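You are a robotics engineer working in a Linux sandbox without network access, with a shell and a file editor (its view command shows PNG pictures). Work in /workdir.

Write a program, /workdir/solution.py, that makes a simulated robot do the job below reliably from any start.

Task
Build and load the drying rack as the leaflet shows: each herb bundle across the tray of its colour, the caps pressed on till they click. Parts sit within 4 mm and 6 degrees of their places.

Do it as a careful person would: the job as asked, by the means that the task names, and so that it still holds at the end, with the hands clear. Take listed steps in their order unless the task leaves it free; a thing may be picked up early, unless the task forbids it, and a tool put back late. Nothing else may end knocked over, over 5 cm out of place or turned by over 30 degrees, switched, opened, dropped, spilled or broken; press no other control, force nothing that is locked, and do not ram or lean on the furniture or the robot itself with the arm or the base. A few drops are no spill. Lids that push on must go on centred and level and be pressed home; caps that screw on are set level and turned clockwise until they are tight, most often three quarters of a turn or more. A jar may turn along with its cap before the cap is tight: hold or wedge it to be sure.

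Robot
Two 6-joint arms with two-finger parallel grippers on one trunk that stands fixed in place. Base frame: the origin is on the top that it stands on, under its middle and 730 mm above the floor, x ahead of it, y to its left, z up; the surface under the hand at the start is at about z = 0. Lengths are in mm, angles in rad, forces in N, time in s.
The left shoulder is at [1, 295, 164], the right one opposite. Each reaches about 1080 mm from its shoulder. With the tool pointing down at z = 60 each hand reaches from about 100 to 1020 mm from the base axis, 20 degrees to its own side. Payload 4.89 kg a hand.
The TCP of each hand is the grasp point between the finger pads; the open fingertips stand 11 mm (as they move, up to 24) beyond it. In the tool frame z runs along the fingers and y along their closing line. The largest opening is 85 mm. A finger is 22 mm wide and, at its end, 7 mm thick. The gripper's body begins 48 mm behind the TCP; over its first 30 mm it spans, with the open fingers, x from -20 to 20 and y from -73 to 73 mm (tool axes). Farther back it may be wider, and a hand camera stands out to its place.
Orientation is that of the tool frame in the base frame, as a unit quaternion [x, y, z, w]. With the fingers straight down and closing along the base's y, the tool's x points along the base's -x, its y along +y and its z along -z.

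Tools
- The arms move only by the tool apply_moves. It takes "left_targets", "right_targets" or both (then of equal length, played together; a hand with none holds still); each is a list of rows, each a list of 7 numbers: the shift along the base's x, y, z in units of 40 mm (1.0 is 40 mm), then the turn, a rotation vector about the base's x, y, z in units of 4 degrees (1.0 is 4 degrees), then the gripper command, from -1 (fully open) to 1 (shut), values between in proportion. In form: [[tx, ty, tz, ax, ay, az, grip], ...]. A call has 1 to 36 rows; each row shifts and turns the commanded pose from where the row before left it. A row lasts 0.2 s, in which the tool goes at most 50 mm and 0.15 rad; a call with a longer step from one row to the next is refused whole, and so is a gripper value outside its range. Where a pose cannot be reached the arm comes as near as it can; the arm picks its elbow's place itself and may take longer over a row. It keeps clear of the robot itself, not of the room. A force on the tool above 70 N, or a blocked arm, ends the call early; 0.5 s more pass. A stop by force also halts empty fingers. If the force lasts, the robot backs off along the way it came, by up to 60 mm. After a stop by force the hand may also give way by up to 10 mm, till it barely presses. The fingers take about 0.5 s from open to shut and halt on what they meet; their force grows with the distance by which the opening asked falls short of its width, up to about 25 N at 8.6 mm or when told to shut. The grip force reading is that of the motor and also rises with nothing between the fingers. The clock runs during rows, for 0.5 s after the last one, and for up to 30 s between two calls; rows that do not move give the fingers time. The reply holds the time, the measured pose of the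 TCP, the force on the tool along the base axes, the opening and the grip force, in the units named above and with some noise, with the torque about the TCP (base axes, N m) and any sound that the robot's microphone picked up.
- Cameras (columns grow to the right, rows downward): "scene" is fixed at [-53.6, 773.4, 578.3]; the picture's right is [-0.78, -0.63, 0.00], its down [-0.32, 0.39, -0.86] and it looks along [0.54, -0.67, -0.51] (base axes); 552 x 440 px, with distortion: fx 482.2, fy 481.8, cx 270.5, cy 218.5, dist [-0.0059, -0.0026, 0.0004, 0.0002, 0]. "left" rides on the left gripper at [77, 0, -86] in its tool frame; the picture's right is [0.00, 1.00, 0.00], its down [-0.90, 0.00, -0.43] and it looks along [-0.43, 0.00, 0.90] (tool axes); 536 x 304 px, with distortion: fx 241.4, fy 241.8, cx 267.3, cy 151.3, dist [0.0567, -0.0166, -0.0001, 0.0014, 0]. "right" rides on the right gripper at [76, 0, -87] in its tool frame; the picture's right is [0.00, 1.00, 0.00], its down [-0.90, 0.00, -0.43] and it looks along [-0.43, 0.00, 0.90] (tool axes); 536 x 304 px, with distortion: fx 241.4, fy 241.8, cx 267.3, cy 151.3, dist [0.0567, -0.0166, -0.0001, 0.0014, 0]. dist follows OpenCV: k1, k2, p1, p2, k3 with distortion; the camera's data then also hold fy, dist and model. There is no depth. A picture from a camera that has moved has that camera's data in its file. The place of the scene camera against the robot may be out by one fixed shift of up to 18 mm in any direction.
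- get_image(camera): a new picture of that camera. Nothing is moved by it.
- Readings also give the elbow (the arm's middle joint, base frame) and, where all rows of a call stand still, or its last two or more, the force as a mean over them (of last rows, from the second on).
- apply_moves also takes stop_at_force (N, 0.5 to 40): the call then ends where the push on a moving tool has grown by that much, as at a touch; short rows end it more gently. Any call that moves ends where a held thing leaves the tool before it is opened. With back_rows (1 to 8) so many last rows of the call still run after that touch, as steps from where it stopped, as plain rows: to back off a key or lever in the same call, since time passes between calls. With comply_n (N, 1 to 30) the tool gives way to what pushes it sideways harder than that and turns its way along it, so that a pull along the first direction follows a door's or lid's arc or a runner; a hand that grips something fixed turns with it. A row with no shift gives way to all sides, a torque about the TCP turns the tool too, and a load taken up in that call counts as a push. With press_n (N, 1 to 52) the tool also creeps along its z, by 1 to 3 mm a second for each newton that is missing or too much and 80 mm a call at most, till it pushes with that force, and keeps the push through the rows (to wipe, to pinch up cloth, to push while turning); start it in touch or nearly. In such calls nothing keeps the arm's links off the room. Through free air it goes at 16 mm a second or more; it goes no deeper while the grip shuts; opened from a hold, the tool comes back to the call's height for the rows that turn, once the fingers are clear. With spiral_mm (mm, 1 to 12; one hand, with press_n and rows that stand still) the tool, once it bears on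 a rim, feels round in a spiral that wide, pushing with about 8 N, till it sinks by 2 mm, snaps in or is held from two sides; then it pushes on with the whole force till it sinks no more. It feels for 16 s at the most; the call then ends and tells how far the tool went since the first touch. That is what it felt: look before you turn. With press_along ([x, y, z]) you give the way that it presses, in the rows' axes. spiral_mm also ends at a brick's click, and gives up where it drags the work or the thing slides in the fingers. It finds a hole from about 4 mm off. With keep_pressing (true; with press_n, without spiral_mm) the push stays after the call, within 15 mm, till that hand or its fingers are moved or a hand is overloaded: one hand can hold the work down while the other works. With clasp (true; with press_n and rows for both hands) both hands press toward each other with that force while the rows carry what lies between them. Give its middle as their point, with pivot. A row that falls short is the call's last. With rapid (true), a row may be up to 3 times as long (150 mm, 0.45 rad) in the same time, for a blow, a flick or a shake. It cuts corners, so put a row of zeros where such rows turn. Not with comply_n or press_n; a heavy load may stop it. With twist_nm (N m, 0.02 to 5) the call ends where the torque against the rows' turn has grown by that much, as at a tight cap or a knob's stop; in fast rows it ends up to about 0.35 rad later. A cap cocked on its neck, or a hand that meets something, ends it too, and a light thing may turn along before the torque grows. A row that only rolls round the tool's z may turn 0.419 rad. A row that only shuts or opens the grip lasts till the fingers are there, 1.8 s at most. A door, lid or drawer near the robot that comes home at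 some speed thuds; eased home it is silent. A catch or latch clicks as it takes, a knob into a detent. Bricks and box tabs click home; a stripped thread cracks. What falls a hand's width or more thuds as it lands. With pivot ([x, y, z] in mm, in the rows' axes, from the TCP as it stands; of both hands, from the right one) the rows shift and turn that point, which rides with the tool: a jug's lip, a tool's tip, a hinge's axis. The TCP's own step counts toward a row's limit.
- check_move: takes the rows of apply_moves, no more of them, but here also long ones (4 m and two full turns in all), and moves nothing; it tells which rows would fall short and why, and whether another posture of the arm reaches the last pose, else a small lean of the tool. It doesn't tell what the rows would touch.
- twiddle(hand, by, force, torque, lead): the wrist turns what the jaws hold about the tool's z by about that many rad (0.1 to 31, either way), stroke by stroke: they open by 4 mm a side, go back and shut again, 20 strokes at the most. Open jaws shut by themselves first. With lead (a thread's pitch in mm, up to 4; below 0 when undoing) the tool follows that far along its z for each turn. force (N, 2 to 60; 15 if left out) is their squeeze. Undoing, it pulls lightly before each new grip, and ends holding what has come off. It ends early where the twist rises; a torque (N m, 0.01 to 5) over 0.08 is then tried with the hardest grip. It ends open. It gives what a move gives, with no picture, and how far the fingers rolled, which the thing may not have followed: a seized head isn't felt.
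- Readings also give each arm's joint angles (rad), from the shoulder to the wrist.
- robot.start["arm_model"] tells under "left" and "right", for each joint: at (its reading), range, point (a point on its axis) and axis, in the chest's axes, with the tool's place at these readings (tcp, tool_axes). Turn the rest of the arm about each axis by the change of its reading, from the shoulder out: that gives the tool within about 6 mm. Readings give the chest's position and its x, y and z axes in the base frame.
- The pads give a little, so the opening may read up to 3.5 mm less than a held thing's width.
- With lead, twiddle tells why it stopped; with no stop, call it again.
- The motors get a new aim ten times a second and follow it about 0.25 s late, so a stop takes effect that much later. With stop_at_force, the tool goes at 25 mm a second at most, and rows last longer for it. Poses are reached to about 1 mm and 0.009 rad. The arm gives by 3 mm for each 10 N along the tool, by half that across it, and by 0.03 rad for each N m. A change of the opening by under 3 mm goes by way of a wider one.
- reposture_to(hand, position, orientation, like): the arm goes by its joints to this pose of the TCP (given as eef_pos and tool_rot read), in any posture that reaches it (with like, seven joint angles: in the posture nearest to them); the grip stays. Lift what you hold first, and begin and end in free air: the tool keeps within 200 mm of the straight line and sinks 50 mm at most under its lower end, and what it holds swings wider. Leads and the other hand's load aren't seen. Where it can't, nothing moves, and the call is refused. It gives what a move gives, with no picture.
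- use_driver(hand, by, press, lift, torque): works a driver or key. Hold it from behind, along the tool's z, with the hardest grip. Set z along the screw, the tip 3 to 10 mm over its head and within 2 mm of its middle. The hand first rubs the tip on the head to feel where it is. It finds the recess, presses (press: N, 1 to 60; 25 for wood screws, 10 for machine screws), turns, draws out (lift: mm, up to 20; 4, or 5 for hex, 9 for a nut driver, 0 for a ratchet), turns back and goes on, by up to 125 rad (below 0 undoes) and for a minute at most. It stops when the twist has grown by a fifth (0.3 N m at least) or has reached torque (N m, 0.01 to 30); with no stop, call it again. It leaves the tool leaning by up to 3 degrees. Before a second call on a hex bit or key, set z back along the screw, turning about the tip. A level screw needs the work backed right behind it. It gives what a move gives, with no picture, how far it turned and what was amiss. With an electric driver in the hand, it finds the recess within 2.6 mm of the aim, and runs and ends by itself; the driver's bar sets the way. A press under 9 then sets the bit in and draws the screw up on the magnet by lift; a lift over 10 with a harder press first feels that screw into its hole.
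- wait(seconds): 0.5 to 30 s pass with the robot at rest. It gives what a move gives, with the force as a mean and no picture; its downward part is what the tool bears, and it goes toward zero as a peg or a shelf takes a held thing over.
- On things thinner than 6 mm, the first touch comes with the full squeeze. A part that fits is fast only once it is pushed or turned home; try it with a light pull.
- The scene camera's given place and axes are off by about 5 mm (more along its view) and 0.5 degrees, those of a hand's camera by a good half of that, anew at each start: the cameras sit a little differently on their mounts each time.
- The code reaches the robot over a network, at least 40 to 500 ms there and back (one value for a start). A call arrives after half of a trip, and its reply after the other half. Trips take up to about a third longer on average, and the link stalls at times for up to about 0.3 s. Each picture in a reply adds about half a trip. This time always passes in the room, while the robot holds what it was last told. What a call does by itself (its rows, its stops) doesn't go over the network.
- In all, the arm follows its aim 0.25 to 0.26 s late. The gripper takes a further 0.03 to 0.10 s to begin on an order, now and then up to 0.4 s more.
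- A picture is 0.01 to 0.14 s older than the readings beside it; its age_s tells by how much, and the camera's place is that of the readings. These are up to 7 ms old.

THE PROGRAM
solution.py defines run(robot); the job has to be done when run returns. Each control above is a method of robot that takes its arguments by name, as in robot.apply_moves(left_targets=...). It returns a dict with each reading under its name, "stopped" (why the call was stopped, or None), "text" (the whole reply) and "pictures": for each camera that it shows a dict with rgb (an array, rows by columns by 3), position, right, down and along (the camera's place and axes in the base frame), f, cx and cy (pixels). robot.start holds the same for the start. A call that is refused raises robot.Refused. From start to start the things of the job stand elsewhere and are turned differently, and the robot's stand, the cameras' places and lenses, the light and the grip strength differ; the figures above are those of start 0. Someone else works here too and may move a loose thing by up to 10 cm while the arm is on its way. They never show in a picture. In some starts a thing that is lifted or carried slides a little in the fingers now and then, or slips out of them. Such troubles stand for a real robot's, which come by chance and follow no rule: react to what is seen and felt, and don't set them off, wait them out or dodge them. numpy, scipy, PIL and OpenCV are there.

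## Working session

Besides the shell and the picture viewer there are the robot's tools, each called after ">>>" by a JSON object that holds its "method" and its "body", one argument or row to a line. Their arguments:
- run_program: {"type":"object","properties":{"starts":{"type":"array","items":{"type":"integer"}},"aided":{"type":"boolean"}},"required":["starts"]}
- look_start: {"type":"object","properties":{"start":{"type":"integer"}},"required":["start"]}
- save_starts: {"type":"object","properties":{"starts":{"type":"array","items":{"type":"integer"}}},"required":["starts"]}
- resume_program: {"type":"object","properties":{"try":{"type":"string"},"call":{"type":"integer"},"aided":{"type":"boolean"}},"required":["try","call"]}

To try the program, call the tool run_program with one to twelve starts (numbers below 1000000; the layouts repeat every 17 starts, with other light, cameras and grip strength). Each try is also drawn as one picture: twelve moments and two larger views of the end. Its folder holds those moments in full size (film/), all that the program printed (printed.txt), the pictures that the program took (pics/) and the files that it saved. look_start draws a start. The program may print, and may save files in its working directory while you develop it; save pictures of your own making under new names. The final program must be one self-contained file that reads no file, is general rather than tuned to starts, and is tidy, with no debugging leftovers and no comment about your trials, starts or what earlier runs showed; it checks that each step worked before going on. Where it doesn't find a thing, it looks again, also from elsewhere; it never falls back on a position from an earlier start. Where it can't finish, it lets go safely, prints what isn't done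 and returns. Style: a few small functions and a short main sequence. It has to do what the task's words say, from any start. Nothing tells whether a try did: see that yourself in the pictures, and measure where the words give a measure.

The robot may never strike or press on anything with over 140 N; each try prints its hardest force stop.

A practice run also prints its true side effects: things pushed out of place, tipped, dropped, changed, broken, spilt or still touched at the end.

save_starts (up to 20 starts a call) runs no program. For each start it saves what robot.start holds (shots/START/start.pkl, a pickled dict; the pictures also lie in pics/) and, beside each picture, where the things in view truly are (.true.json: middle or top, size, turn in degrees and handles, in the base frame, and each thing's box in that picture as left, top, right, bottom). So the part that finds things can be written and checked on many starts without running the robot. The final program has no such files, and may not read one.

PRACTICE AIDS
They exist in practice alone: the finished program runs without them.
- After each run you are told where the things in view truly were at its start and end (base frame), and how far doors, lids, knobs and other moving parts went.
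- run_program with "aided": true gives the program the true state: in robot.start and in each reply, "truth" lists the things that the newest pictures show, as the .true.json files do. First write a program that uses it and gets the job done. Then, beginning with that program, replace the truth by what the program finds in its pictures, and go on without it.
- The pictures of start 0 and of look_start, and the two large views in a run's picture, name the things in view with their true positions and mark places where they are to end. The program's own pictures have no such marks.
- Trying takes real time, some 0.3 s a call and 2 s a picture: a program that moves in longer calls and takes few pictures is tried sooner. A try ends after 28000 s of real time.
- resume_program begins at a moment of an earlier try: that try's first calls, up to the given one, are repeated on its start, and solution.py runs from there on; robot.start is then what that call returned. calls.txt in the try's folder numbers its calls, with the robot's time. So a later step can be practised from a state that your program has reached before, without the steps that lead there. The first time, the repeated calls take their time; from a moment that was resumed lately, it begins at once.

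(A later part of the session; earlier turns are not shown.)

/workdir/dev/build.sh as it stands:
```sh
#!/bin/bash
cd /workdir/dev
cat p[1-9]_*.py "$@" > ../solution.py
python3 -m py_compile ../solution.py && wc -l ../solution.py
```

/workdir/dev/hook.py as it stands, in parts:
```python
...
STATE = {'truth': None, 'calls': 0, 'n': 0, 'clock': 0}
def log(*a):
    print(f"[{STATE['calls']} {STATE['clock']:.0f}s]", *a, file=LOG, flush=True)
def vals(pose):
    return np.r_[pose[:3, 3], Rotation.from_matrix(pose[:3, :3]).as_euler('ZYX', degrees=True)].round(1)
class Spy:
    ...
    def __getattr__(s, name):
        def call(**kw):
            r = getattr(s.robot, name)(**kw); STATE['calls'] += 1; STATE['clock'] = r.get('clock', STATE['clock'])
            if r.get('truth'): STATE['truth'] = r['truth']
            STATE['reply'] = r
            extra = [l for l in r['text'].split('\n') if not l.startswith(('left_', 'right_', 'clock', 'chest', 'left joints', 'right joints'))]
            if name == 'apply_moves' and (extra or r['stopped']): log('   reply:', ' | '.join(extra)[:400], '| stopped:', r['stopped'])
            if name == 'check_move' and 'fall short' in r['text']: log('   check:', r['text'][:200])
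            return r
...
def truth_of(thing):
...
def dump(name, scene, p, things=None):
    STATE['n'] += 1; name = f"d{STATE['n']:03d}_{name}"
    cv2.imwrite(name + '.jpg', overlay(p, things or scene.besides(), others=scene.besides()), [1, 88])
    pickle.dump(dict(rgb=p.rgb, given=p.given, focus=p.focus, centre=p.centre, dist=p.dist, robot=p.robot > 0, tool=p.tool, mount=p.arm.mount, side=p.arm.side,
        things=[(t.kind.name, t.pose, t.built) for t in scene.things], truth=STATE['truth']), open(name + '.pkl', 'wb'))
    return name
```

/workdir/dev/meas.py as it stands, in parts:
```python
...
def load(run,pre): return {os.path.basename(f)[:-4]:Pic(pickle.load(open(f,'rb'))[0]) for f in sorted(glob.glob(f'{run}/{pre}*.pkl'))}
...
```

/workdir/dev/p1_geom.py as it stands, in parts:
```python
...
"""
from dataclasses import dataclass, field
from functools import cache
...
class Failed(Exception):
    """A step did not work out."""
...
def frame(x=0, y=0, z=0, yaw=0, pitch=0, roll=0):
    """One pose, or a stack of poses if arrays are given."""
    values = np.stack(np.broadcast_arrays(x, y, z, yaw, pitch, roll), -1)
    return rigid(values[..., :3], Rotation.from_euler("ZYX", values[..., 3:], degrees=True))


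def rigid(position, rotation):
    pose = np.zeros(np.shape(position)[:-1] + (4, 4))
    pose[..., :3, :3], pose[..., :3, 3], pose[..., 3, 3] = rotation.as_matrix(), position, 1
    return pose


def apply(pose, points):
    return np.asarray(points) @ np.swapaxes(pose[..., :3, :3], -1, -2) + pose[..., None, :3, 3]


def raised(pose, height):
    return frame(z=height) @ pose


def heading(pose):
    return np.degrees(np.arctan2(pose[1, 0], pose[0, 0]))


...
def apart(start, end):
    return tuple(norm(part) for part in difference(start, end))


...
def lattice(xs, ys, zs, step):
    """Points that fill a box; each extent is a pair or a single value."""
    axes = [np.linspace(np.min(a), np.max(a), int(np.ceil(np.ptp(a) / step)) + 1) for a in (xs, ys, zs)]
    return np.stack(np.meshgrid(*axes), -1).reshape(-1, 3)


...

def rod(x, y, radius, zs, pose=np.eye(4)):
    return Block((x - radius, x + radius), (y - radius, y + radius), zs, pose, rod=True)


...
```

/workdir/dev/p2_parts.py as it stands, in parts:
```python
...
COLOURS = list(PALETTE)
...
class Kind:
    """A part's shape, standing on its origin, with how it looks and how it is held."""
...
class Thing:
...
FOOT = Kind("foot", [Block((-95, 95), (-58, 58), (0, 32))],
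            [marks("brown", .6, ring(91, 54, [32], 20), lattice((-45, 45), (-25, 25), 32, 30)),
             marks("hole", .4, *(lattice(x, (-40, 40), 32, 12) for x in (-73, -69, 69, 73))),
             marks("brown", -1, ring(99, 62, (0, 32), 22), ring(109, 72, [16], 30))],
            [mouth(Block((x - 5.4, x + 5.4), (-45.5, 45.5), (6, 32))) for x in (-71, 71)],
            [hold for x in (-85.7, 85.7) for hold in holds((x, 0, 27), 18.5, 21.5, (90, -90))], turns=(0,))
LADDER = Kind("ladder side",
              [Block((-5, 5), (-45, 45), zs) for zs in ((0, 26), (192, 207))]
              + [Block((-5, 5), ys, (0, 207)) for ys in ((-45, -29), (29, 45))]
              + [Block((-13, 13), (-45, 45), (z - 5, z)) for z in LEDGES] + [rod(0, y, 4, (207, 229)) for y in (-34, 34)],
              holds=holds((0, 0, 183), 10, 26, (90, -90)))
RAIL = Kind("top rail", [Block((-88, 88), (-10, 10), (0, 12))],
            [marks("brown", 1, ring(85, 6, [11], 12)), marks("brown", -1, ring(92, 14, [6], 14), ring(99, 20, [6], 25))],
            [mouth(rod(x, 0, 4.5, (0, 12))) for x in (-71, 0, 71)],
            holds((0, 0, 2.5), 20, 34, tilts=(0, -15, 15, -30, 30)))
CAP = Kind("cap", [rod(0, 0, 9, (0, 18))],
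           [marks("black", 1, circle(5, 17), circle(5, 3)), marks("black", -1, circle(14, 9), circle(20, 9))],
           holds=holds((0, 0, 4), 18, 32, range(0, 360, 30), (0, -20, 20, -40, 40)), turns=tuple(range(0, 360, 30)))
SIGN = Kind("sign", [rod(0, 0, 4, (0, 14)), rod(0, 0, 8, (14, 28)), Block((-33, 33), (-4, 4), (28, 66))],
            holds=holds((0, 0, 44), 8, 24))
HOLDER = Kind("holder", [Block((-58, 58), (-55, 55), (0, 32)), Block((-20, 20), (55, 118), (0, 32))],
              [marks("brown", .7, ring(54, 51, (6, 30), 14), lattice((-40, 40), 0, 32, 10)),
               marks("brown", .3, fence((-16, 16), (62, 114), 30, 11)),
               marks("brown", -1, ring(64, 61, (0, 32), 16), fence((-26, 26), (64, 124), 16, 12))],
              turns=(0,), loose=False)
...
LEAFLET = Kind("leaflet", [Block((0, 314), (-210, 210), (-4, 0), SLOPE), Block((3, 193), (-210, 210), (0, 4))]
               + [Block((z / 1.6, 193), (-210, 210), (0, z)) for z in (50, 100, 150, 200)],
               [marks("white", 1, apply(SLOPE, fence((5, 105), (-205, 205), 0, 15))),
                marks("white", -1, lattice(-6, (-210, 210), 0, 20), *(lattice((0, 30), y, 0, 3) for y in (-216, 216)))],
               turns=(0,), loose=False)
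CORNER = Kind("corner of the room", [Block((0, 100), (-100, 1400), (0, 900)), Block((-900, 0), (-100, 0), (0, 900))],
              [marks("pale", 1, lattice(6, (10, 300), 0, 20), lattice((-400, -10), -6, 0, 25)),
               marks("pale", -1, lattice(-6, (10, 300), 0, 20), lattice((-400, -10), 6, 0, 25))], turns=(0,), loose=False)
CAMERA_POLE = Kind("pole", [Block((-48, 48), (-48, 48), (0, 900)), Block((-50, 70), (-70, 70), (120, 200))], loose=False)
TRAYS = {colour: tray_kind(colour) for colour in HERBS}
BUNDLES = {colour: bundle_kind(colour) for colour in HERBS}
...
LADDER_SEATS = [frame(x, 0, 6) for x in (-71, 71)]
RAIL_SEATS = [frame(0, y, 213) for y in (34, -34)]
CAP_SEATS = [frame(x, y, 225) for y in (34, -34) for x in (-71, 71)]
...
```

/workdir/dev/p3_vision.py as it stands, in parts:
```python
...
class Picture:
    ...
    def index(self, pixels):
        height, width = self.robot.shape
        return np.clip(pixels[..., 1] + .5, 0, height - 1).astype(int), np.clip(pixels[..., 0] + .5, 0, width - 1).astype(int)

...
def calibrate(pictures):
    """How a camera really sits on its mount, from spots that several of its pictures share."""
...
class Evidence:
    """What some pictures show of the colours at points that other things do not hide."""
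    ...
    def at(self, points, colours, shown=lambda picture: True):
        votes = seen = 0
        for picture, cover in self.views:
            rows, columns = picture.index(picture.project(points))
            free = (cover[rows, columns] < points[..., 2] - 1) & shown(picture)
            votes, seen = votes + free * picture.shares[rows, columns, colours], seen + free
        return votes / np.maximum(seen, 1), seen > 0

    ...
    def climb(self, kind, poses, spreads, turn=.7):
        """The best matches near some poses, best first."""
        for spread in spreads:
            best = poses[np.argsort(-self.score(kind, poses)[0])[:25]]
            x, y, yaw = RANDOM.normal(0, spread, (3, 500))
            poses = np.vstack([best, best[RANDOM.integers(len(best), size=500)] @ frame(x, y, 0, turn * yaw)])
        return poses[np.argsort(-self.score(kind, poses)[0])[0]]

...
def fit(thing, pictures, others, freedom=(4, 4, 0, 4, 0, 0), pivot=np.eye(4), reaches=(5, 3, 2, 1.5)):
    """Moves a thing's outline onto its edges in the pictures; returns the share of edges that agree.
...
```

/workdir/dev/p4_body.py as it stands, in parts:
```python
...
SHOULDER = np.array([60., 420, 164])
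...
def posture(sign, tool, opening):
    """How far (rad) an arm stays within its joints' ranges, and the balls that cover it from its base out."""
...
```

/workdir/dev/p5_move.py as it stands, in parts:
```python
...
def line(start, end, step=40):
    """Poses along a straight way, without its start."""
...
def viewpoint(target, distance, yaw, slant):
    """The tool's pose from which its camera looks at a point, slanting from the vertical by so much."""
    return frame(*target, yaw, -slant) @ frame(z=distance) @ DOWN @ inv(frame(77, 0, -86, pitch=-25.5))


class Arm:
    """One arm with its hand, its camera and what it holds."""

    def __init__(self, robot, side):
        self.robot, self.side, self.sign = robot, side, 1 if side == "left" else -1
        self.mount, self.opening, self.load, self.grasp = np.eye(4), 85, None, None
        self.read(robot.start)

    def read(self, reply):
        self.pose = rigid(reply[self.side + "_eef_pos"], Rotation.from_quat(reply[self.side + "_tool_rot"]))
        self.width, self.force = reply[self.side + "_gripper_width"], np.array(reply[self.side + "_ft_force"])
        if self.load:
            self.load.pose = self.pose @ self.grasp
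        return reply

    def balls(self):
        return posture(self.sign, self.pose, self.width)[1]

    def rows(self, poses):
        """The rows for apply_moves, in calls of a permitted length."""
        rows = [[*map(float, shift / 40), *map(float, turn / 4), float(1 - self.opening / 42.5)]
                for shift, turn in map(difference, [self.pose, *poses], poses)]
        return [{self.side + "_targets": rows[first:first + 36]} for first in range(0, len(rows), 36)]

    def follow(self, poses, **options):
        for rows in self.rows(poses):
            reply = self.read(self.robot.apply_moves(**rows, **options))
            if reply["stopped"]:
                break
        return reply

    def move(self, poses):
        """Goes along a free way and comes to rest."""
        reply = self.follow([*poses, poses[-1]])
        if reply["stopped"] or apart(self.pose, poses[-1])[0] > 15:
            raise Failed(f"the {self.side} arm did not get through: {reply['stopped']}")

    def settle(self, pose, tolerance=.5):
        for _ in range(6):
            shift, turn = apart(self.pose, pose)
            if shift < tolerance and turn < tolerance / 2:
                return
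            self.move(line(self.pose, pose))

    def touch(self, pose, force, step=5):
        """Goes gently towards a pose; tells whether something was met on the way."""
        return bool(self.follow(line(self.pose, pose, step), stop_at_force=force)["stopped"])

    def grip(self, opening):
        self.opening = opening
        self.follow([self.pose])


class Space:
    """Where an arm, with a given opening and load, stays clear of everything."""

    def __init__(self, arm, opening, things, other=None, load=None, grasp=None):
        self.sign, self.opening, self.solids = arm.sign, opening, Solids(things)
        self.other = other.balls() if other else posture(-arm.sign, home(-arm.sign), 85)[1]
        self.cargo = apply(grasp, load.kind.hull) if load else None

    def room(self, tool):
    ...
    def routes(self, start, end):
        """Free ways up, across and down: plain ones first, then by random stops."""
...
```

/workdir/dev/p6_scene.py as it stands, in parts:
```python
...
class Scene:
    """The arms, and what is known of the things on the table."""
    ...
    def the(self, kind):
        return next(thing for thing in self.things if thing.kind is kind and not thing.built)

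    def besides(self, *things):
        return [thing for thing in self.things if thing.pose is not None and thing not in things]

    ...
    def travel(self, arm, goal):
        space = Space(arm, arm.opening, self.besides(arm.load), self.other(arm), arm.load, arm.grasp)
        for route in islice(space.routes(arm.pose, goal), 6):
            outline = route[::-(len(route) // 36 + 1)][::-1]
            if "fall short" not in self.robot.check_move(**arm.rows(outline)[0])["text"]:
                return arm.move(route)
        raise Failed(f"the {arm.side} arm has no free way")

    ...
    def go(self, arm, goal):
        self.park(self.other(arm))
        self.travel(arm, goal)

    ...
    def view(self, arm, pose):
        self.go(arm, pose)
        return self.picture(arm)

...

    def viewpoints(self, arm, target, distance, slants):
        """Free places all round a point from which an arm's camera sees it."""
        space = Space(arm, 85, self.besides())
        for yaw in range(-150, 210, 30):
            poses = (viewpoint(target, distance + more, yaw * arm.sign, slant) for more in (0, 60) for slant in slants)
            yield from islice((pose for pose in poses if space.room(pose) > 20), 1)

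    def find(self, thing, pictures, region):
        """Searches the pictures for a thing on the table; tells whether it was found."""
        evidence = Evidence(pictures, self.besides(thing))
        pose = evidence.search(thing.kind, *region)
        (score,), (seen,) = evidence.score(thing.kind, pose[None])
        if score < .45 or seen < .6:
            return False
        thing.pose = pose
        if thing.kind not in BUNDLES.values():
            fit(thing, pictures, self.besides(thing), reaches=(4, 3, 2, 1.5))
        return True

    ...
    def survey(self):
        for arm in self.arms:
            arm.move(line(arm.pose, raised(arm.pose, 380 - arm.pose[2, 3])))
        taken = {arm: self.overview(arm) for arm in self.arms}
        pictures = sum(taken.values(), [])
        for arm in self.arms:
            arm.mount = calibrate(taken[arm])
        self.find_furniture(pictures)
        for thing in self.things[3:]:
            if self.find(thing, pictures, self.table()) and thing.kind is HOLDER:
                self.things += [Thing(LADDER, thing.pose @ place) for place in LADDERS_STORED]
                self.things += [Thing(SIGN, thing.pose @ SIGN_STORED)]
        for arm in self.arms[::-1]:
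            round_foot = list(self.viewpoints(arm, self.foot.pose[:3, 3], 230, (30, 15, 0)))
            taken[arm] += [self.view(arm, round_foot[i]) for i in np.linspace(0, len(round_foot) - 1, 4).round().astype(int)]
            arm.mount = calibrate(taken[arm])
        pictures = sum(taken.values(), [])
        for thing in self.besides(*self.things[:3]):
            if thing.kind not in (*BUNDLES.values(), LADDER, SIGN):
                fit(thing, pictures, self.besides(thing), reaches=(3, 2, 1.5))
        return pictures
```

View /tmp/a.png

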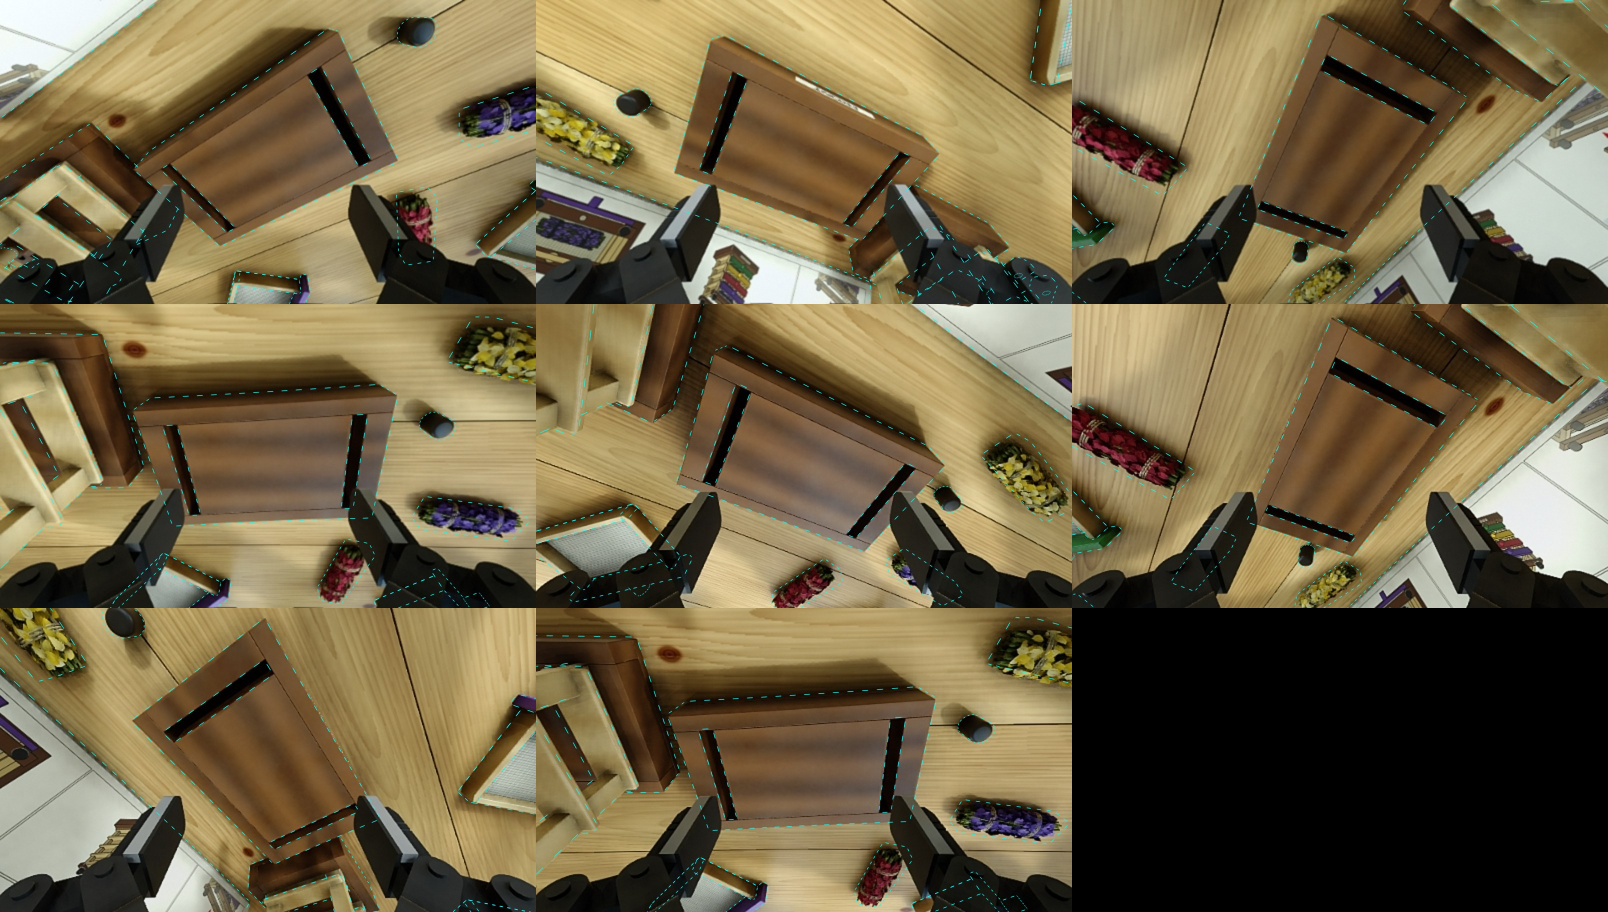

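```bash
cd /workdir/dev; python3 - <<'E'
s=open('p5_move.py').read()
a=s.index('class Arm:'); b=s.index('class Space:')
s=s[:a]+'''class Arm:
    """One arm with its hand, its camera and what it holds; aim is the commanded pose, pose the measured one."""

    def __init__(self, robot, side):
        self.robot, self.side, self.sign = robot, side, 1 if side == "left" else -1
        self.mount, self.opening, self.load, self.grasp = np.eye(4), 85, None, None
        self.read(robot.start)
        self.aim = self.pose

    def read(self, reply):
        self.pose = rigid(reply[self.side + "_eef_pos"], Rotation.from_quat(reply[self.side + "_tool_rot"]))
        self.width, self.force = reply[self.side + "_gripper_width"], np.array(reply[self.side + "_ft_force"])
        if self.load:
            self.load.pose = self.pose @ self.grasp
        return reply

    def balls(self):
        return posture(self.sign, self.pose, self.width)[1]

    def rows(self, poses):
        return {self.side + "_targets": [[*map(float, shift / 40), *map(float, turn / 4), float(1 - self.opening / 42.5)]
                                         for shift, turn in map(difference, [self.aim, *poses], poses)]}

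    def follow(self, poses, **options):
        """Runs through poses, until the robot stops; the aim is then drawn towards what was measured."""
        for first in range(0, len(poses), 36):
            way = poses[first:first + 36]
            reply = self.read(self.robot.apply_moves(**self.rows(way), **options))
            if reply["stopped"]:
                passed = [pose for a, b in zip([self.aim, *way], way) for pose in line(a, b, .25)]
                way = [min(passed, key=lambda pose: norm((pose - self.pose)[:3] * (100, 100, 100, 1)))]
            shift, turn = apart(way[-1], self.pose)
            self.aim = self.pose if shift > 4 or turn > 1 or "press_n" in options else (
                frame(*.25 * (self.pose - way[-1])[:3, 3]) @ way[-1])
            if reply["stopped"]:
                break
        return reply

    def move(self, poses):
        """Goes along a free way and eases to rest."""
        reply = self.follow(poses[:-1] + line([self.aim, *poses][-2], poses[-1], 12) + poses[-1:])
        if reply["stopped"] or apart(self.pose, poses[-1])[0] > 15:
            raise Failed(f"the {self.side} arm did not get through: {reply['stopped']}")

    def settle(self, pose, tolerance=.8):
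        for _ in range(4):
            self.move(line(self.aim, pose))
            if apart(self.pose, pose)[0] < tolerance:
                return

    def lift(self, height):
        self.move(line(self.aim, raised(self.aim, height), 20))

    def touch(self, pose, force):
        """Goes gently towards a pose; tells whether something was met on the way."""
        return bool(self.follow(line(self.aim, pose, 4), stop_at_force=force)["stopped"])

    def grip(self, opening):
        if opening != self.opening:
            self.opening = opening
            self.follow([self.aim])


'''+s[b:]
open('p5_move.py','w').write(s)
s=open('p6_scene.py').read()
s=s.replace("space.routes(arm.pose, goal)","space.routes(arm.aim, goal)").replace("arm.rows(outline)[0]","arm.rows(outline)")
s=s.replace("arm.move(line(arm.pose, raised(arm.pose, 380 - arm.pose[2, 3])))","arm.lift(380 - arm.pose[2, 3])")
a=s.index('    def viewpoints('); b=s.index('    def find(')
s=s[:a]+'''    def views_round(self, arm, targets, distance):
        """Pictures of some poses' origins, each looking along that pose's x as far as there is room."""
        space = Space(arm, 85, self.besides())
        for target in targets:
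            poses = (viewpoint(target[:3, 3], distance + more, heading(target) + swing, slant)
                     for slant in (35, 20, 5) for more in (0, 70) for swing in (0, -30, 30))
            for pose in islice((pose for pose in poses if space.room(pose) > 20), 1):
                yield self.view(arm, pose)

    def find_front(self, pictures):
        """Turns the foot's pose so that the face with the label is its front."""
        def brownness(pose):
            eye = lambda picture: apply(inv(pose), [picture.pose[:3, 3]])[0]
            votes, seen = Evidence(pictures, self.besides(self.foot)).at(
                apply(pose, lattice((-28, 28), -58, (14, 18), 4)), COLOURS.index("brown"),
                lambda picture: -58 - eye(picture)[1] > .3 * eye(picture)[2])
            return np.where(seen, votes, .65).mean()

        self.foot.pose = min((self.foot.pose @ frame(yaw=yaw) for yaw in (0, 180)), key=brownness)
        self.brownness = [brownness(self.foot.pose @ frame(yaw=yaw)) for yaw in (0, 180)]

'''+s[b:]
a=s.index('            round_foot ='); b=s.index('            arm.mount = calibrate(taken[arm])\n        pictures')
s=s[:a]+'''            faces = [self.foot.pose @ frame(0, 0, 16, yaw) @ frame(-50) for yaw in (0, 90, 180, 270)]
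            taken[arm] += self.views_round(arm, faces, 230)
'''+s[b:]
s=s.replace("        return pictures\n","        self.find_front(pictures)\n        return pictures\n")
open('p6_scene.py','w').write(s)
E
cat > p7_hand.py <<'E'
# ---------------------------------------------------------------- handling

HOVER = 70


@dataclass
class Plan:
    """Which arm takes a part by which hold, and the part's last poses on the way to its place."""
    arm: Arm
    hold: Hold
    way: list

    def tools(self):
        return [pose @ self.hold.pose for pose in self.way]


def from_above(pose, height=45):
    return [raised(pose, height), pose]


def room_along(space, poses):
    return min(space.room(pose) for a, b in zip(poses, poses[1:]) for pose in [a, *line(a, b, 25)])


def choose(scene, thing, ways, holds=None, start=None, things=None):
    """The most comfortable plan for bringing a part along one of some ways, or None."""
    start, things = thing.pose if start is None else start, things or scene.besides(thing)
    space = cache(lambda arm, opening: Space(arm, opening, things))

    @cache
    def room_to_take(arm, hold):
        take = start @ hold.pose
        if min(space(arm, hold.opening).room(take), space(arm, 85).room(raised(take, HOVER))) < 1:
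            return 0
        return room_along(space(arm, hold.opening), from_above(take, HOVER))

    def effort(plan):
        base = SHOULDER[:2] * (1, plan.arm.sign)
        return (plan.hold.cost + sum(norm(pose[:2, 3] - base) for pose in (start, plan.way[-1])) / 40
                + abs(Rotation.from_matrix((inv(start) @ plan.way[-1])[:3, :3]).magnitude()))

    plans = [Plan(arm, hold, way @ frame(yaw=turn)) for arm in scene.arms for hold in holds or thing.kind.holds
             if room_to_take(arm, hold) >= 1 for way in ways for turn in thing.kind.turns]
    rated = ((plan, room_along(space(plan.arm, plan.hold.opening), plan.tools())) for plan in sorted(plans, key=effort))
    best = [(effort(plan) + 60 / (2 + min(room_to_take(plan.arm, plan.hold), 12)) + 60 / (2 + min(room, 12)), plan)
            for plan, room in islice(((plan, room) for plan, room in rated if room >= 1), 25)]
    return min(best, key=lambda pair: pair[0])[1] if best else None


def pick(scene, thing, plan):
    arm, hold = plan.arm, plan.hold
    arm.grip(85)
    picture = scene.view(arm, raised(thing.pose @ hold.pose, HOVER))
    if thing.kind in BUNDLES.values():
        thing.pose = Evidence([picture], scene.besides(thing)).climb(thing.kind, thing.pose[None], (3, 2, 1, .5))
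    else:
        agreement = fit(thing, [picture], scene.besides(thing), (2, 2, 0, 2, 0, 0))
        log("hover", thing.kind.name, round(agreement, 2), vals(thing.pose), truth_of(thing), dump("hover", scene, picture))
    take = thing.pose @ hold.pose
    arm.grip(hold.opening)
    arm.settle(raised(take, 30))
    if arm.touch(take, 5):
        raise Failed(f"the fingers met something at the {thing.kind.name}")
    arm.settle(take)
    arm.grip(0)
    log("width", arm.width, arm.force)
    if abs(arm.width - hold.width) > 5:
        raise Failed(f"the {thing.kind.name} is not in the fingers")
    arm.load, arm.grasp = thing, inv(hold.pose)
    arm.lift(HOVER)


def rack(scene):
    """All that is built, as one thing."""
    parts = [(inv(scene.foot.pose) @ thing.pose, thing.kind) for thing in scene.things if thing.built and thing.kind not in BUNDLES.values()]
    blocks = [block.moved(place) for place, kind in parts for block in kind.blocks]
    lines = [moved_edges(edges, place) for place, kind in parts for edges in kind.lines]
    return Thing(Kind("rack", blocks, lines=lines), scene.foot.pose)


def align(scene, arm):
    """Measures the rack and the part in the hand in one picture."""
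    picture, whole = scene.picture(arm), rack(scene)
    built = [thing for thing in scene.things if thing.built]
    agreement = fit(whole, [picture], scene.besides(*built), (2, 2, 0, 2, 0, 0))
    shift = whole.pose @ inv(scene.foot.pose)
    for thing in built:
        thing.pose = shift @ thing.pose
    before = arm.load.pose
    held = fit(arm.load, [picture], scene.besides(arm.load), (2, .3, 1, .2, 1.5, .2), inv(arm.grasp))
    arm.grasp = inv(arm.pose) @ arm.load.pose
    log("align rack", round(agreement, 2), vals(scene.foot.pose), truth_of(scene.foot), "| load", round(held, 2), vals(inv(before) @ arm.load.pose),
        truth_of(arm.load), dump("align", scene, picture))


def thread(scene, arm, seat, depth):
    """Feels for the opening that a part has to enter by some depth, and lowers it in."""
    for count in range(28):
        if count % 7 == 0:
            arm.settle(raised(scene.foot.pose @ seat, depth + 6) @ inv(arm.grasp))
            align(scene, arm)
        radius = .5 * np.sqrt(count)
        goal = scene.foot.pose @ seat @ frame(radius * np.cos(2.4 * count), radius * np.sin(2.4 * count))
        arm.settle(raised(goal, depth + 4) @ inv(arm.grasp))
        hit = arm.touch(raised(goal, -3) @ inv(arm.grasp), 3)
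        log("probe", count, hit, vals(inv(scene.foot.pose @ seat) @ arm.load.pose), arm.force)
        if (inv(scene.foot.pose @ seat) @ arm.load.pose)[2, 3] < depth - 6:
            return
        arm.lift(3)
    raise Failed(f"the {arm.load.kind.name} does not go in")


def release(arm, opening):
    arm.load = None
    arm.grip(opening)


E
python3 - <<'E'
s=open('/workdir/dev/p1_geom.py').read()
s=s.replace('''

def rod(''','''
    def moved(self, pose):
        block = copy(self)
        block.pose, block.points, block.edges = pose @ self.pose, apply(pose, self.points), moved_edges(self.edges, pose)
        return block


def moved_edges(edges, pose):
    return edges @ pose[:3, :3].T + np.outer((1, 1, 0, 0), pose[:3, 3])


def rod(''').replace("from dataclasses","from copy import copy\nfrom dataclasses")
open('/workdir/dev/p1_geom.py','w').write(s)
E
cat >> hook.py <<'E'
def save_state(scene, name):
    import base64, zlib
    d = dict(things=[(t.kind.name, t.pose, t.built) for t in scene.things], mounts=[a.mount for a in scene.arms], openings=[a.opening for a in scene.arms], aims=[a.aim for a in scene.arms],
             loads=[(scene.things.index(a.load), a.grasp) if a.load else None for a in scene.arms], calls=STATE['calls'])
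    open(f"state_{name}.txt", 'w').write(repr(base64.b64encode(zlib.compress(pickle.dumps(d)))))
    log('STATE', name)
def load_state(scene, text):
    import base64, zlib
    d = pickle.loads(zlib.decompress(base64.b64decode(text)))
    kinds = {k.name: k for k in [CAMERA_POLE, CORNER, LEAFLET, FOOT, RAIL, HOLDER, CAP, LADDER, SIGN, *TRAYS.values(), *BUNDLES.values()]}
    scene.things = [Thing(kinds[n], p, b) for n, p, b in d['things']]
    scene.corner = scene.things[1]; scene.foot = next(t for t in scene.things if t.kind is FOOT)
    for a, m, o, aim, l in zip(scene.arms, d['mounts'], d['openings'], d['aims'], d['loads']):
        a.mount, a.opening, a.aim = m, o, aim
        if l: a.load, a.grasp = scene.things[l[0]], l[1]
    STATE['calls'] = d['calls']
E
sed -i "s/log('   reply:', ' | '.join(extra)\[:400\], '| stopped:', r\['stopped'\])/(lambda t: t and log('   reply:', t[:300]))(' | '.join(l for l in extra if 'by as much as was asked' not in l))/" hook.py
cat > exp3.py <<'E'
def run(robot):
    robot = Spy(robot); scene = Scene(robot); t0 = time.time()
    try:
        P = scene.survey(); log('brown', scene.brownness, vals(scene.foot.pose))
        scene.foot.built = True; save_state(scene, 'survey')
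        for kind, seats, depth in ((LADDER, LADDER_SEATS, 26), (RAIL, RAIL_SEATS, 22), (CAP, CAP_SEATS, 10)):
            for seat in seats:
                t = scene.the(kind); plan = choose(scene, t, [from_above(scene.foot.pose @ seat)]); arm = plan.arm
                log('plan', kind.name, arm.side, vals(plan.hold.pose)); seat = inv(scene.foot.pose) @ plan.way[-1]
                pick(scene, t, plan); scene.go(arm, plan.tools()[0]); thread(scene, arm, seat, depth)
                rel = lambda: (vals(inv(scene.foot.pose @ seat) @ t.pose), arm.force, arm.width)
                for f in (6, 12, 20) + (30,) * (kind is CAP):
                    arm.touch(raised(arm.aim, -14), f); log('push', f, *rel())
                scene.picture(arm); log(truth_of(t))
                hit = arm.touch(raised(arm.aim, 5), 2); log('pull', hit, *rel()); scene.picture(arm); log(truth_of(t), truth_of(scene.foot))
                arm.touch(raised(arm.aim, -10), 6); log('down', *rel())
                release(arm, plan.hold.opening); arm.lift(HOVER); t.pose, t.built = scene.foot.pose @ seat, True
                arm.grip(85); p = scene.picture(arm); log('released', truth_of(t), dump('released', scene, p))
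                save_state(scene, f'{STATE["calls"]}')
    except Exception:
        log(traceback.format_exc())
E
./build.sh hook.py exp3.py
```

```text
1011 ../solution.py
```

>>> {"method": "run_program", "body": {
  "starts": [4],
  "aided": true
}}

```text
start 4: the program ran to its end; ended at 492 s after 329 calls; force stops 0; side effects: none; picture: runs/012_start4/film.png
truly, at the start (base frame, mm): rack foot middle [397.0, 29.0, 16.0], turned -87.0 degrees; ladder side middle [438.0, 237.0, 121.0], turned -90.0 degrees; top rail middle [489.0, 348.0, 6.0], turned 4.0 degrees; ladder side middle [438.0, 173.0, 121.0], turned -90.0 degrees; top rail middle [473.0, 454.0, 6.0], turned -134.0 degrees; green drying tray middle [148.0, -208.0, 12.0], turned 41.0 degrees; mint bundle middle [537.0, -257.0, 9.0], turned -176.0 degrees; yellow drying tray middle [275.0, 438.0, 12.0], turned 134.0 degrees; chamomile bundle middle [479.0, -160.0, 9.0], turned -100.0 degrees; red drying tray middle [215.0, -426.0, 12.0], turned 132.0 degrees; rose bundle middle [224.0, -65.0, 9.0], turned -12.0 degrees; purple drying tray middle [169.0, 157.0, 12.0], turned -43.0 degrees; lavender bundle middle [323.0, -181.0, 9.0], turned 80.0 degrees; drying sign middle [438.0, 303.0, 54.0], turned 0.0 degrees; dowel cap middle [613.0, -284.0, 9.0], turned -6.0 degrees; dowel cap middle [518.0, -351.0, 9.0], turned 50.0 degrees
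truly, at the end (base frame, mm): rack foot middle [397.0, 29.0, 16.0], turned -86.0 degrees; ladder side middle [401.0, -42.0, 121.0], turned -87.0 degrees; top rail middle [432.0, 30.0, 219.0], turned 93.0 degrees; ladder side middle [394.0, 99.0, 121.0], turned -87.0 degrees; top rail middle [363.0, 27.0, 219.0], turned -86.0 degrees; green drying tray middle [148.0, -208.0, 12.0], turned 41.0 degrees; yellow drying tray middle [275.0, 438.0, 12.0], turned 134.0 degrees; red drying tray middle [215.0, -426.0, 12.0], turned 132.0 degrees; rose bundle middle [224.0, -65.0, 9.0], turned -12.0 degrees; purple drying tray middle [169.0, 157.0, 12.0], turned -43.0 degrees; lavender bundle middle [323.0, -181.0, 9.0], turned 80.0 degrees; drying sign middle [438.0, 303.0, 54.0], turned 0.0 degrees; dowel cap middle [428.0, 102.0, 236.0], turned -29.0 degrees; dowel cap middle [366.0, 60.0, 234.0], turned -9.0 degrees; dowel cap middle [367.0, -44.0, 236.0], turned -98.0 degrees; dowel cap middle [435.0, -40.0, 234.0], turned -18.0 degrees
```

```bash
cd /workdir; cat runs/012*/log.txt | cut -c1-220
```

```text
[57 111s] brown [np.float64(0.002217020510511247), np.float64(0.9957546134789784)] [397.3  28.7   0.  -86.5   0.    0. ]
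[57 111s] STATE survey
[57 111s] plan ladder side left [  0.    0.  206.5 -90.    0.  180. ]
[63 130s] hover ladder side 0.65 [437.7 172.9   6.   90.1   0.    0. ] err [-0.3 -0.1 -0.5] yaw 0.1 truetilt 0 d001_hover
[68 138s] width 10.0 [ 0.  -1.4  0.3]
[76 147s] align rack 0.83 [396.6  28.8   0.  -86.4   0.    0. ] err [-0.4 -0.2 -0. ] yaw 0.6 truetilt 0 | load 0.69 [-0.1  1.  -0.5 -0.  -0.1  0. ] err [-0.7 -0.5 -0.6] yaw -0.3 truetilt 0 d002_align
[78 151s] probe 0 True [-0.7 -0.9 -0.7  0.2  0.1 -0.1] [-0.3  0.6 -0.1]
[79 152s] push 6 [-1.2 -0.9 -0.8  0.2  0.1 -0.1] [-2.1  0.8  1.1] 9.5
[80 153s] push 12 [-1.1 -0.5 -0.7  0.2  0.  -0.1] [-0.8 -0.3  2.7] 9.5
[81 155s] push 20 [-1.4 -0.8 -1.6  0.2  0.  -0.1] [-0.5  0.1 -0.7] 9.5
[82 155s] err [-0.1 -0.6 -4.1] yaw -0.3 truetilt 0
[83 156s] pull False [-1.  -0.8  4.4  0.2  0.1 -0.2] [ 0.2 -0.2  0.2] 9.5
[84 156s] err [ 0.7 -0.  -4.1] yaw -0.3 truetilt 0 err [-0.4 -0.2 -0. ] yaw 0.6 truetilt 0
[85 158s] down [-0.8 -1.1 -3.9  0.2  0.  -0.2] [ 0.2 -0.6  0.5] 9.5
[89 162s] released err [ 0.2  0.7 -0.5] yaw -0.4 truetilt 0 d003_released
[89 162s] STATE 89
[89 162s] plan ladder side left [   0.     0.   206.5   90.     0.  -180. ]
[92 169s] hover ladder side 0.67 [438.5 236.8   6.   89.8   0.    0. ] err [ 0.5 -0.2 -0.5] yaw -0.2 truetilt 0 d004_hover
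[98 178s] width 10.0 [-0.3 -0.1  0.4]
[106 190s] align rack 0.7 [396.6  28.3   0.  -86.4   0.    0. ] err [-0.4 -0.7  0. ] yaw 0.6 truetilt 0 | load 0.69 [-0.3 -0.2 -0.6 -0.   0.1  0.1] err [ 0.2 -0.4 -1. ] yaw 0.4 truetilt 0 d005_align
[108 193s] probe 0 True [ 0.5  0.9 25.3  0.4 -0.2  0.2] [0.1 0.6 0.1]
[111 197s] probe 1 True [-0.2  1.2 25.   0.4 -0.2  0.2] [-0.7  0.4  1.1]
[114 200s] probe 2 True [ 1.1  1.  25.8  0.4 -0.2  0.2] [ 1.1 -0.1  0.9]
[117 203s] probe 3 True [ 1.5  1.3 25.9  0.4 -0.2  0.2] [-0.9 -0.7  1.4]
[120 207s] probe 4 True [-0.2  0.3 25.1  0.4 -0.2  0.2] [0.1 0.5 0.3]
[123 210s] probe 5 True [ 1.6 -0.2 25.9  0.4 -0.2  0.1] [-0.5  0.   0.6]
[126 214s] probe 6 True [ 0.2  1.9 25.3  0.4 -0.2  0.2] [ 1.   0.4 -0.9]
[129 216s] align rack 0.67 [396.8  28.5   0.  -86.3   0.    0. ] err [-0.2 -0.5  0. ] yaw 0.7 truetilt 0 | load 0.7 [ 0.4  0.8 -0.4  0.  -0.1  0.4] err [ 1.   0.1 -1. ] yaw 0.0 truetilt 1 d006_align
[133 222s] probe 7 True [-0.3 -1.9 -1.   0.2 -0.2 -0.1] [ 0.4  0.4 -0.6]
[134 223s] push 6 [-0.3 -1.5 -1.   0.2 -0.2  0. ] [-0.2  0.   1.4] 10.1
[135 224s] push 12 [-0.2 -2.  -1.   0.2 -0.3 -0.1] [ 0.9  0.  -0.1] 10.1
[136 226s] push 20 [-0.7 -2.1 -2.1  0.2 -0.3 -0.1] [-0.2 -0.3 -1.4] 10.1
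[137 226s] err [ 1.4 -0.7 -2.6] yaw -0.1 truetilt 1
[138 227s] pull False [ 0.4 -1.5  3.8  0.3 -0.2 -0.1] [ 0.7 -0.3 -0.6] 9.9
[139 227s] err [ 1.7  0.7 -2.7] yaw 0.0 truetilt 0 err [-0.2 -0.5  0. ] yaw -0.3 truetilt 0
[140 229s] down [ 0.3 -1.7 -2.2  0.2 -0.2 -0.1] [ 0.8 -0.4 -0.3] 9.9
[144 233s] released err [ 0.4 -0.4 -0.5] yaw -0.3 truetilt 0 d007_released
[144 233s] STATE 144
[144 233s] plan top rail left [ -6.1   0.   28.   -0.  -15.  180. ]
[147 239s] hover top rail 0.57 [ 489.6  348.7    0.  -175.9    0.     0. ] err [ 0.6  0.7 -0. ] yaw 0.1 truetilt 0 d008_hover
[153 248s] width 19.9 [-0.4  0.3  0.3]
[158 256s] align rack 0.63 [397.1  28.7   0.  -86.7   0.    0. ] err [ 0.1 -0.3  0. ] yaw -0.7 truetilt 0 | load 0.51 [-0.3 -0.3 -0.6 -0.1  0.4 -0. ] err [ 0.1 -0.2 -0.2] yaw -0.1 truetilt 1 d009_align
[160 260s] probe 0 True [ 0.4  1.1 -0.5  0.1  0.  -0.1] [-0.1  0.3  1.2]
[161 261s] push 6 [ 0.6  1.2 -0.5  0.1 -0.1 -0.1] [ 0.2 -0.3  0.9] 19.9
[162 262s] push 12 [ 0.9  0.3 -0.6  0.1 -0.1  0.1] [ 0.4 -0.1  1.1] 19.9
[163 264s] push 20 [ 0.3  0.3 -2.   0.1  0.   0.1] [ 0.6  0.7 -0.2] 19.9
[164 264s] err [-0.6  0.4 -4. ] yaw 0.4 truetilt 1
[165 265s] pull False [ 0.4  0.6  3.9  0.1 -0.1  0.1] [-0.5 -0.5 -1. ] 19.9
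[166 265s] err [-0.3  0.3 -3.1] yaw 0.4 truetilt 1 err [ 0.1 -0.3  0. ] yaw -0.7 truetilt 0
[167 267s] down [ 0.4  0.5 -3.1  0.1 -0.1  0.1] [-0.2  0.4  1.4] 19.9
[171 271s] released err [-0.9  0.6  0. ] yaw 0.3 truetilt 0 d010_released
[171 271s] STATE 171
[171 271s] plan top rail left [  0.   0.  26. 180.   0. 180.]
[174 278s] hover top rail 0.6 [473.1 454.3   0.   46.4   0.    0. ] err [ 0.1  0.3 -0. ] yaw 0.4 truetilt 0 d011_hover
[181 287s] width 19.8 [0.4 0.2 0.3]
[188 298s] align rack 0.63 [396.9  28.7   0.  -86.4   0.    0. ] err [-0.1 -0.3  0. ] yaw -0.4 truetilt 0 | load 0.48 [ 0.8  0.4 -0.1 -0.2 -0.1  0. ] err [-0.8  0.5  0.1] yaw 0.4 truetilt 0 d012_align
[190 302s] probe 0 True [-0.2  0.4 -0.4  0.4  0.2  0.1] [-0.2 -0.2  0.9]
[191 303s] push 6 [-0.3  0.4 -0.4  0.4  0.3 -0. ] [-1.  -0.2  0.9] 19.8
[192 304s] push 12 [-0.9  0.4 -0.5  0.4  0.3 -0. ] [ 0.5 -0.3  0.7] 19.8
[193 306s] push 20 [-0.4  0.2 -1.   0.4  0.3 -0. ] [-1.2  0.1 -0.6] 19.8
[194 306s] err [-0.2  0.1 -1. ] yaw -0.1 truetilt 0
[195 307s] pull False [-0.5  0.   4.3  0.4  0.3 -0. ] [ 0.9  0.4 -0.1] 19.8
[196 307s] err [-0.   0.1 -0.7] yaw -0.1 truetilt 0 err [-0.1 -0.3  0. ] yaw -0.4 truetilt 0
[197 308s] down [ 0.  -0.3 -1.3  0.4  0.3 -0. ] [-0.6  0.5  1.7] 19.8
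[201 313s] released err [-0.   0.6  0. ] yaw -0.4 truetilt 0 d013_released
[201 313s] STATE 201
[201 313s] plan cap right [   0.     0.    27.5 -150.     0.  -180. ]
[206 326s] hover cap 0.39 [ 613.7 -283.1    0.    91.5    0.     0. ] err [0.7 0.9 0. ] yaw -82.5 truetilt 0 d014_hover
[212 334s] width 17.9 [ 0.7  0.1 -0.5]
[218 344s] align rack 0.49 [398.8  28.9   0.  -86.3   0.    0. ] err [ 1.8 -0.1  0. ] yaw -0.3 truetilt 0 | load 0.19 [ 0.6  0.3  0.1 -0.  -0.1  0. ] err [ 0.2  0.9 -0.1] yaw -83.5 truetilt 1 d015_align
[220 347s] probe 0 True [-0.7 -0.3  1.4 -0.2 -0.   0.3] [0.9 0.  0.6]
[221 348s]    reply: heard: snap
[221 348s] push 6 [-0.5 -0.1  0.2 -0.2 -0.   0.3] [ 0.4 -1.  -2. ] 17.6
[222 350s] push 12 [ 0.5  0.8 -1.  -0.2 -0.   0.3] [-0.9 -0.9 -0.3] 17.6
[223 351s] push 20 [ 1.8  0.2 -3.4 -0.2 -0.   0.3] [-0.3  0.1  1.7] 17.6
[224 353s] push 30 [ 0.6  0.4 -3.8 -0.2 -0.6  0. ] [-0.7 -0.2 29.4] 17.6
[225 353s] err [-1.   0.5 -3.8] yaw -87.5 truetilt 0
[226 354s] pull False [ 0.7  0.2 -3.7 -0.2 -0.5  0.1] [-1.1  0.3 20. ] 17.6
[227 354s] err [ 0.2  0.6 -3.7] yaw -87.5 truetilt 0 err [ 1.8 -0.1  0. ] yaw -0.3 truetilt 0
[228 356s]    reply: heard: pop
[228 356s] down [ 1.2  0.4 -2.6 -0.2 -0.   0.3] [ 1.  -0.8  4.1] 17.6
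[232 360s] released err [ 1.1 -0.1 -2. ] yaw -87.3 truetilt 0 d016_released
[232 360s] STATE 232
[232 360s] plan cap right [   4.     7.    29.8 -120.   -20.  -180. ]
[235 368s] hover cap 0.42 [ 565.3 -457.8    0.    29.1    0.     0. ] err [ 0.3  1.2 -0. ] yaw 46.1 truetilt 0 d017_hover
[246 382s] width 18.3 [ 0.1  0.3 -0.4]
[251 390s] align rack 0.6 [398.3  28.6   0.  -86.3   0.    0. ] err [ 1.3 -0.4  0. ] yaw -0.3 truetilt 0 | load 0.27 [ 0.4  0.7 -0.2  0.  -0.1  0.2] err [ 0.1  2.4 -0.5] yaw 46.7 truetilt 0 d018_align
[253 393s] probe 0 True [-0.5 -0.3  1.2 -0.   0.3 -0.1] [-0.3 -0.7  1.7]
[254 394s]    reply: heard: snap
[254 394s] push 6 [-0.5 -0.4  0.  -0.   0.3 -0.1] [ 1.1  0.3 -1. ] 18.3
[255 396s] push 12 [ 0.3 -0.6 -1.2  0.   0.6 -0.4] [ 0.4  0.2 -0.1] 18.3
[256 397s] push 20 [ 0.1  0.  -3.7  0.1  0.5 -0.6] [-1.2 -1.   1.7] 17.6
[257 399s] push 30 [ 1.6  1.  -6.   0.2  0.  -0.5] [-1.1 -1.3 27.6] 19.9
[258 399s] err [ 0.5  1.7 -6. ] yaw 51.9 truetilt 0
[259 400s] pull False [ 1.2  0.5 -6.   0.2  0.1 -0.5] [-1.1 -0.1 20. ] 19.9
[260 400s] err [ 0.5  2.1 -6. ] yaw 51.9 truetilt 0 err [ 1.3 -0.4  0. ] yaw -0.3 truetilt 0
[261 402s] down [ 0.5 -0.1 -5.6  0.1  0.4 -0.6] [-0.6  0.5  3.5] 19.9
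[265 406s] released err [ 0.8 -0.   0. ] yaw 51.7 truetilt 0 d019_released
[265 406s] STATE 265
[265 406s] plan cap right [   0.     0.    27.5 -120.     0.  -180. ]
[268 412s] hover cap 0.37 [ 518.4 -350.8    0.    38.9    0.     0. ] err [0.4 0.2 0. ] yaw -11.1 truetilt 0 d020_hover
[275 422s] width 18.1 [ 0.8  0.  -0.1]
[281 432s] align rack 0.61 [399.2  29.1   0.  -86.3   0.    0. ] err [ 2.2  0.1 -0. ] yaw -0.3 truetilt 0 | load 0.3 [-0.8 -1.2 -0.3 -0.   0.1 -0.1] err [ 0.6 -0.8 -0.4] yaw -11.4 truetilt 0 d021_align
[284 436s] probe 0 True [-0.4 -0.4  6.3 -0.   0.4 -0.1] [0.1 0.8 0.1]
[290 443s] probe 1 True [-0.8  0.9  1.  -0.   0.3 -0.1] [-0.4 -0.2  0.5]
[291 444s] push 6 [-0.8  1.   1.  -0.   0.3 -0.1] [ 0.9 -0.2  0.9] 18.1
[292 445s]    reply: heard: snap
[292 445s] push 12 [-0.7  0.  -0.9 -0.   0.4  0. ] [-0.1  1.1 -1.2] 18.1
[293 447s]    reply: heard: pop
[293 447s] push 20 [-0.9  0.9 -2.9 -0.   0.2 -0.1] [-0.1  0.1  3. ] 18.1
[294 448s]    reply: heard: snap
[294 448s] push 30 [-0.2  1.9 -4.2 -0.1  0.2  0.2] [-5.2 -1.7 31.6] 18.1
[295 448s] err [-0.5 -0.7 -4.2] yaw -11.4 truetilt 1
[296 450s] pull False [-0.7  0.9 -4.3 -0.1  0.2  0.2] [-2.1 -1.  21.3] 18.1
[297 450s] err [ 0.6 -0.8 -4.3] yaw -11.4 truetilt 1 err [ 2.2  0.1 -0. ] yaw 0.7 truetilt 0
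[298 451s]    reply: heard: pop
[298 451s] down [-0.7  1.1 -3.  -0.1  0.5  0. ] [0.4 0.5 4.9] 18.1
[302 456s] released err [ 0.7 -0.2 -2. ] yaw -10.3 truetilt 0 d022_released
[302 456s] STATE 302
[302 456s] plan cap right [  4.   -7.   29.8 -60.   20.  180. ]
[305 462s] hover cap 0.41 [ 428.7 -113.4    0.   -31.5    0.     0. ] err [0.7 0.6 0. ] yaw 70.5 truetilt 0 d023_hover
[310 469s] width 17.4 [-0.3  0.5 -0.2]
[315 475s] align rack 0.67 [398.8  28.6   0.  -86.5   0.    0. ] err [ 1.8 -0.4 -0. ] yaw 0.5 truetilt 0 | load 0.3 [ 0.1 -0.2 -0.1 -0.  -0.  -0.1] err [-0.2  0.7 -0.3] yaw 70.0 truetilt 1 d024_align
[317 479s]    reply: heard: snap
[317 479s] probe 0 True [ 0.2 -0.7  0.9  0.6  0.2 -0.4] [ 0.8 -0.4  0.7]
[318 480s] push 6 [ 0.4 -1.   0.9  0.2  0.2 -0.4] [-0.2 -0.5  0. ] 17.4
[319 481s] push 12 [ 0.1 -0.2 -0.5 -0.   0.2 -0.3] [-0.4  0.1 -0.5] 17.4
[320 483s] push 20 [-0.3 -0.2 -3.5  0.4  0.3  0.1] [0.2 0.3 1.1] 17.4
[321 485s]    reply: heard: pop
[321 485s] push 30 [ 0.  -1.1 -6.3  0.4  0.  -0.2] [ 0.1 -0.7  0.2] 20.0
[322 485s] err [ 0.8 -0.3 -8.3] yaw 71.0 truetilt 2
[323 486s] pull False [-0.9 -0.3 -0.4  0.4  0.  -0.2] [-0.1  0.2  0.6] 20.0
[324 486s] err [ 0.3 -0.1 -6.4] yaw 70.0 truetilt 7 err [ 1.8 -0.4 -0. ] yaw -0.5 truetilt 0
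[325 488s] down [-0.  -0.1 -6.   0.4  0.  -0.2] [-1.   0.6  0.2] 20.0
[329 492s] released err [   3.3 -104.3    0. ] yaw -17.5 truetilt 180 d025_released
[329 492s] STATE 329
```

```bash
cd /workdir/runs/012_start4; python3 - <<'E'
import cv2,numpy as np,glob
ims=[cv2.imread(glob.glob(f'd{n:03d}*.jpg')[0])[:,136:936] for n in (9,12,15,18)]
cv2.imwrite('/tmp/a.png',np.vstack([np.hstack(ims[i:i+2]) for i in (0,2)]))
E
```

```text
(no output)
```

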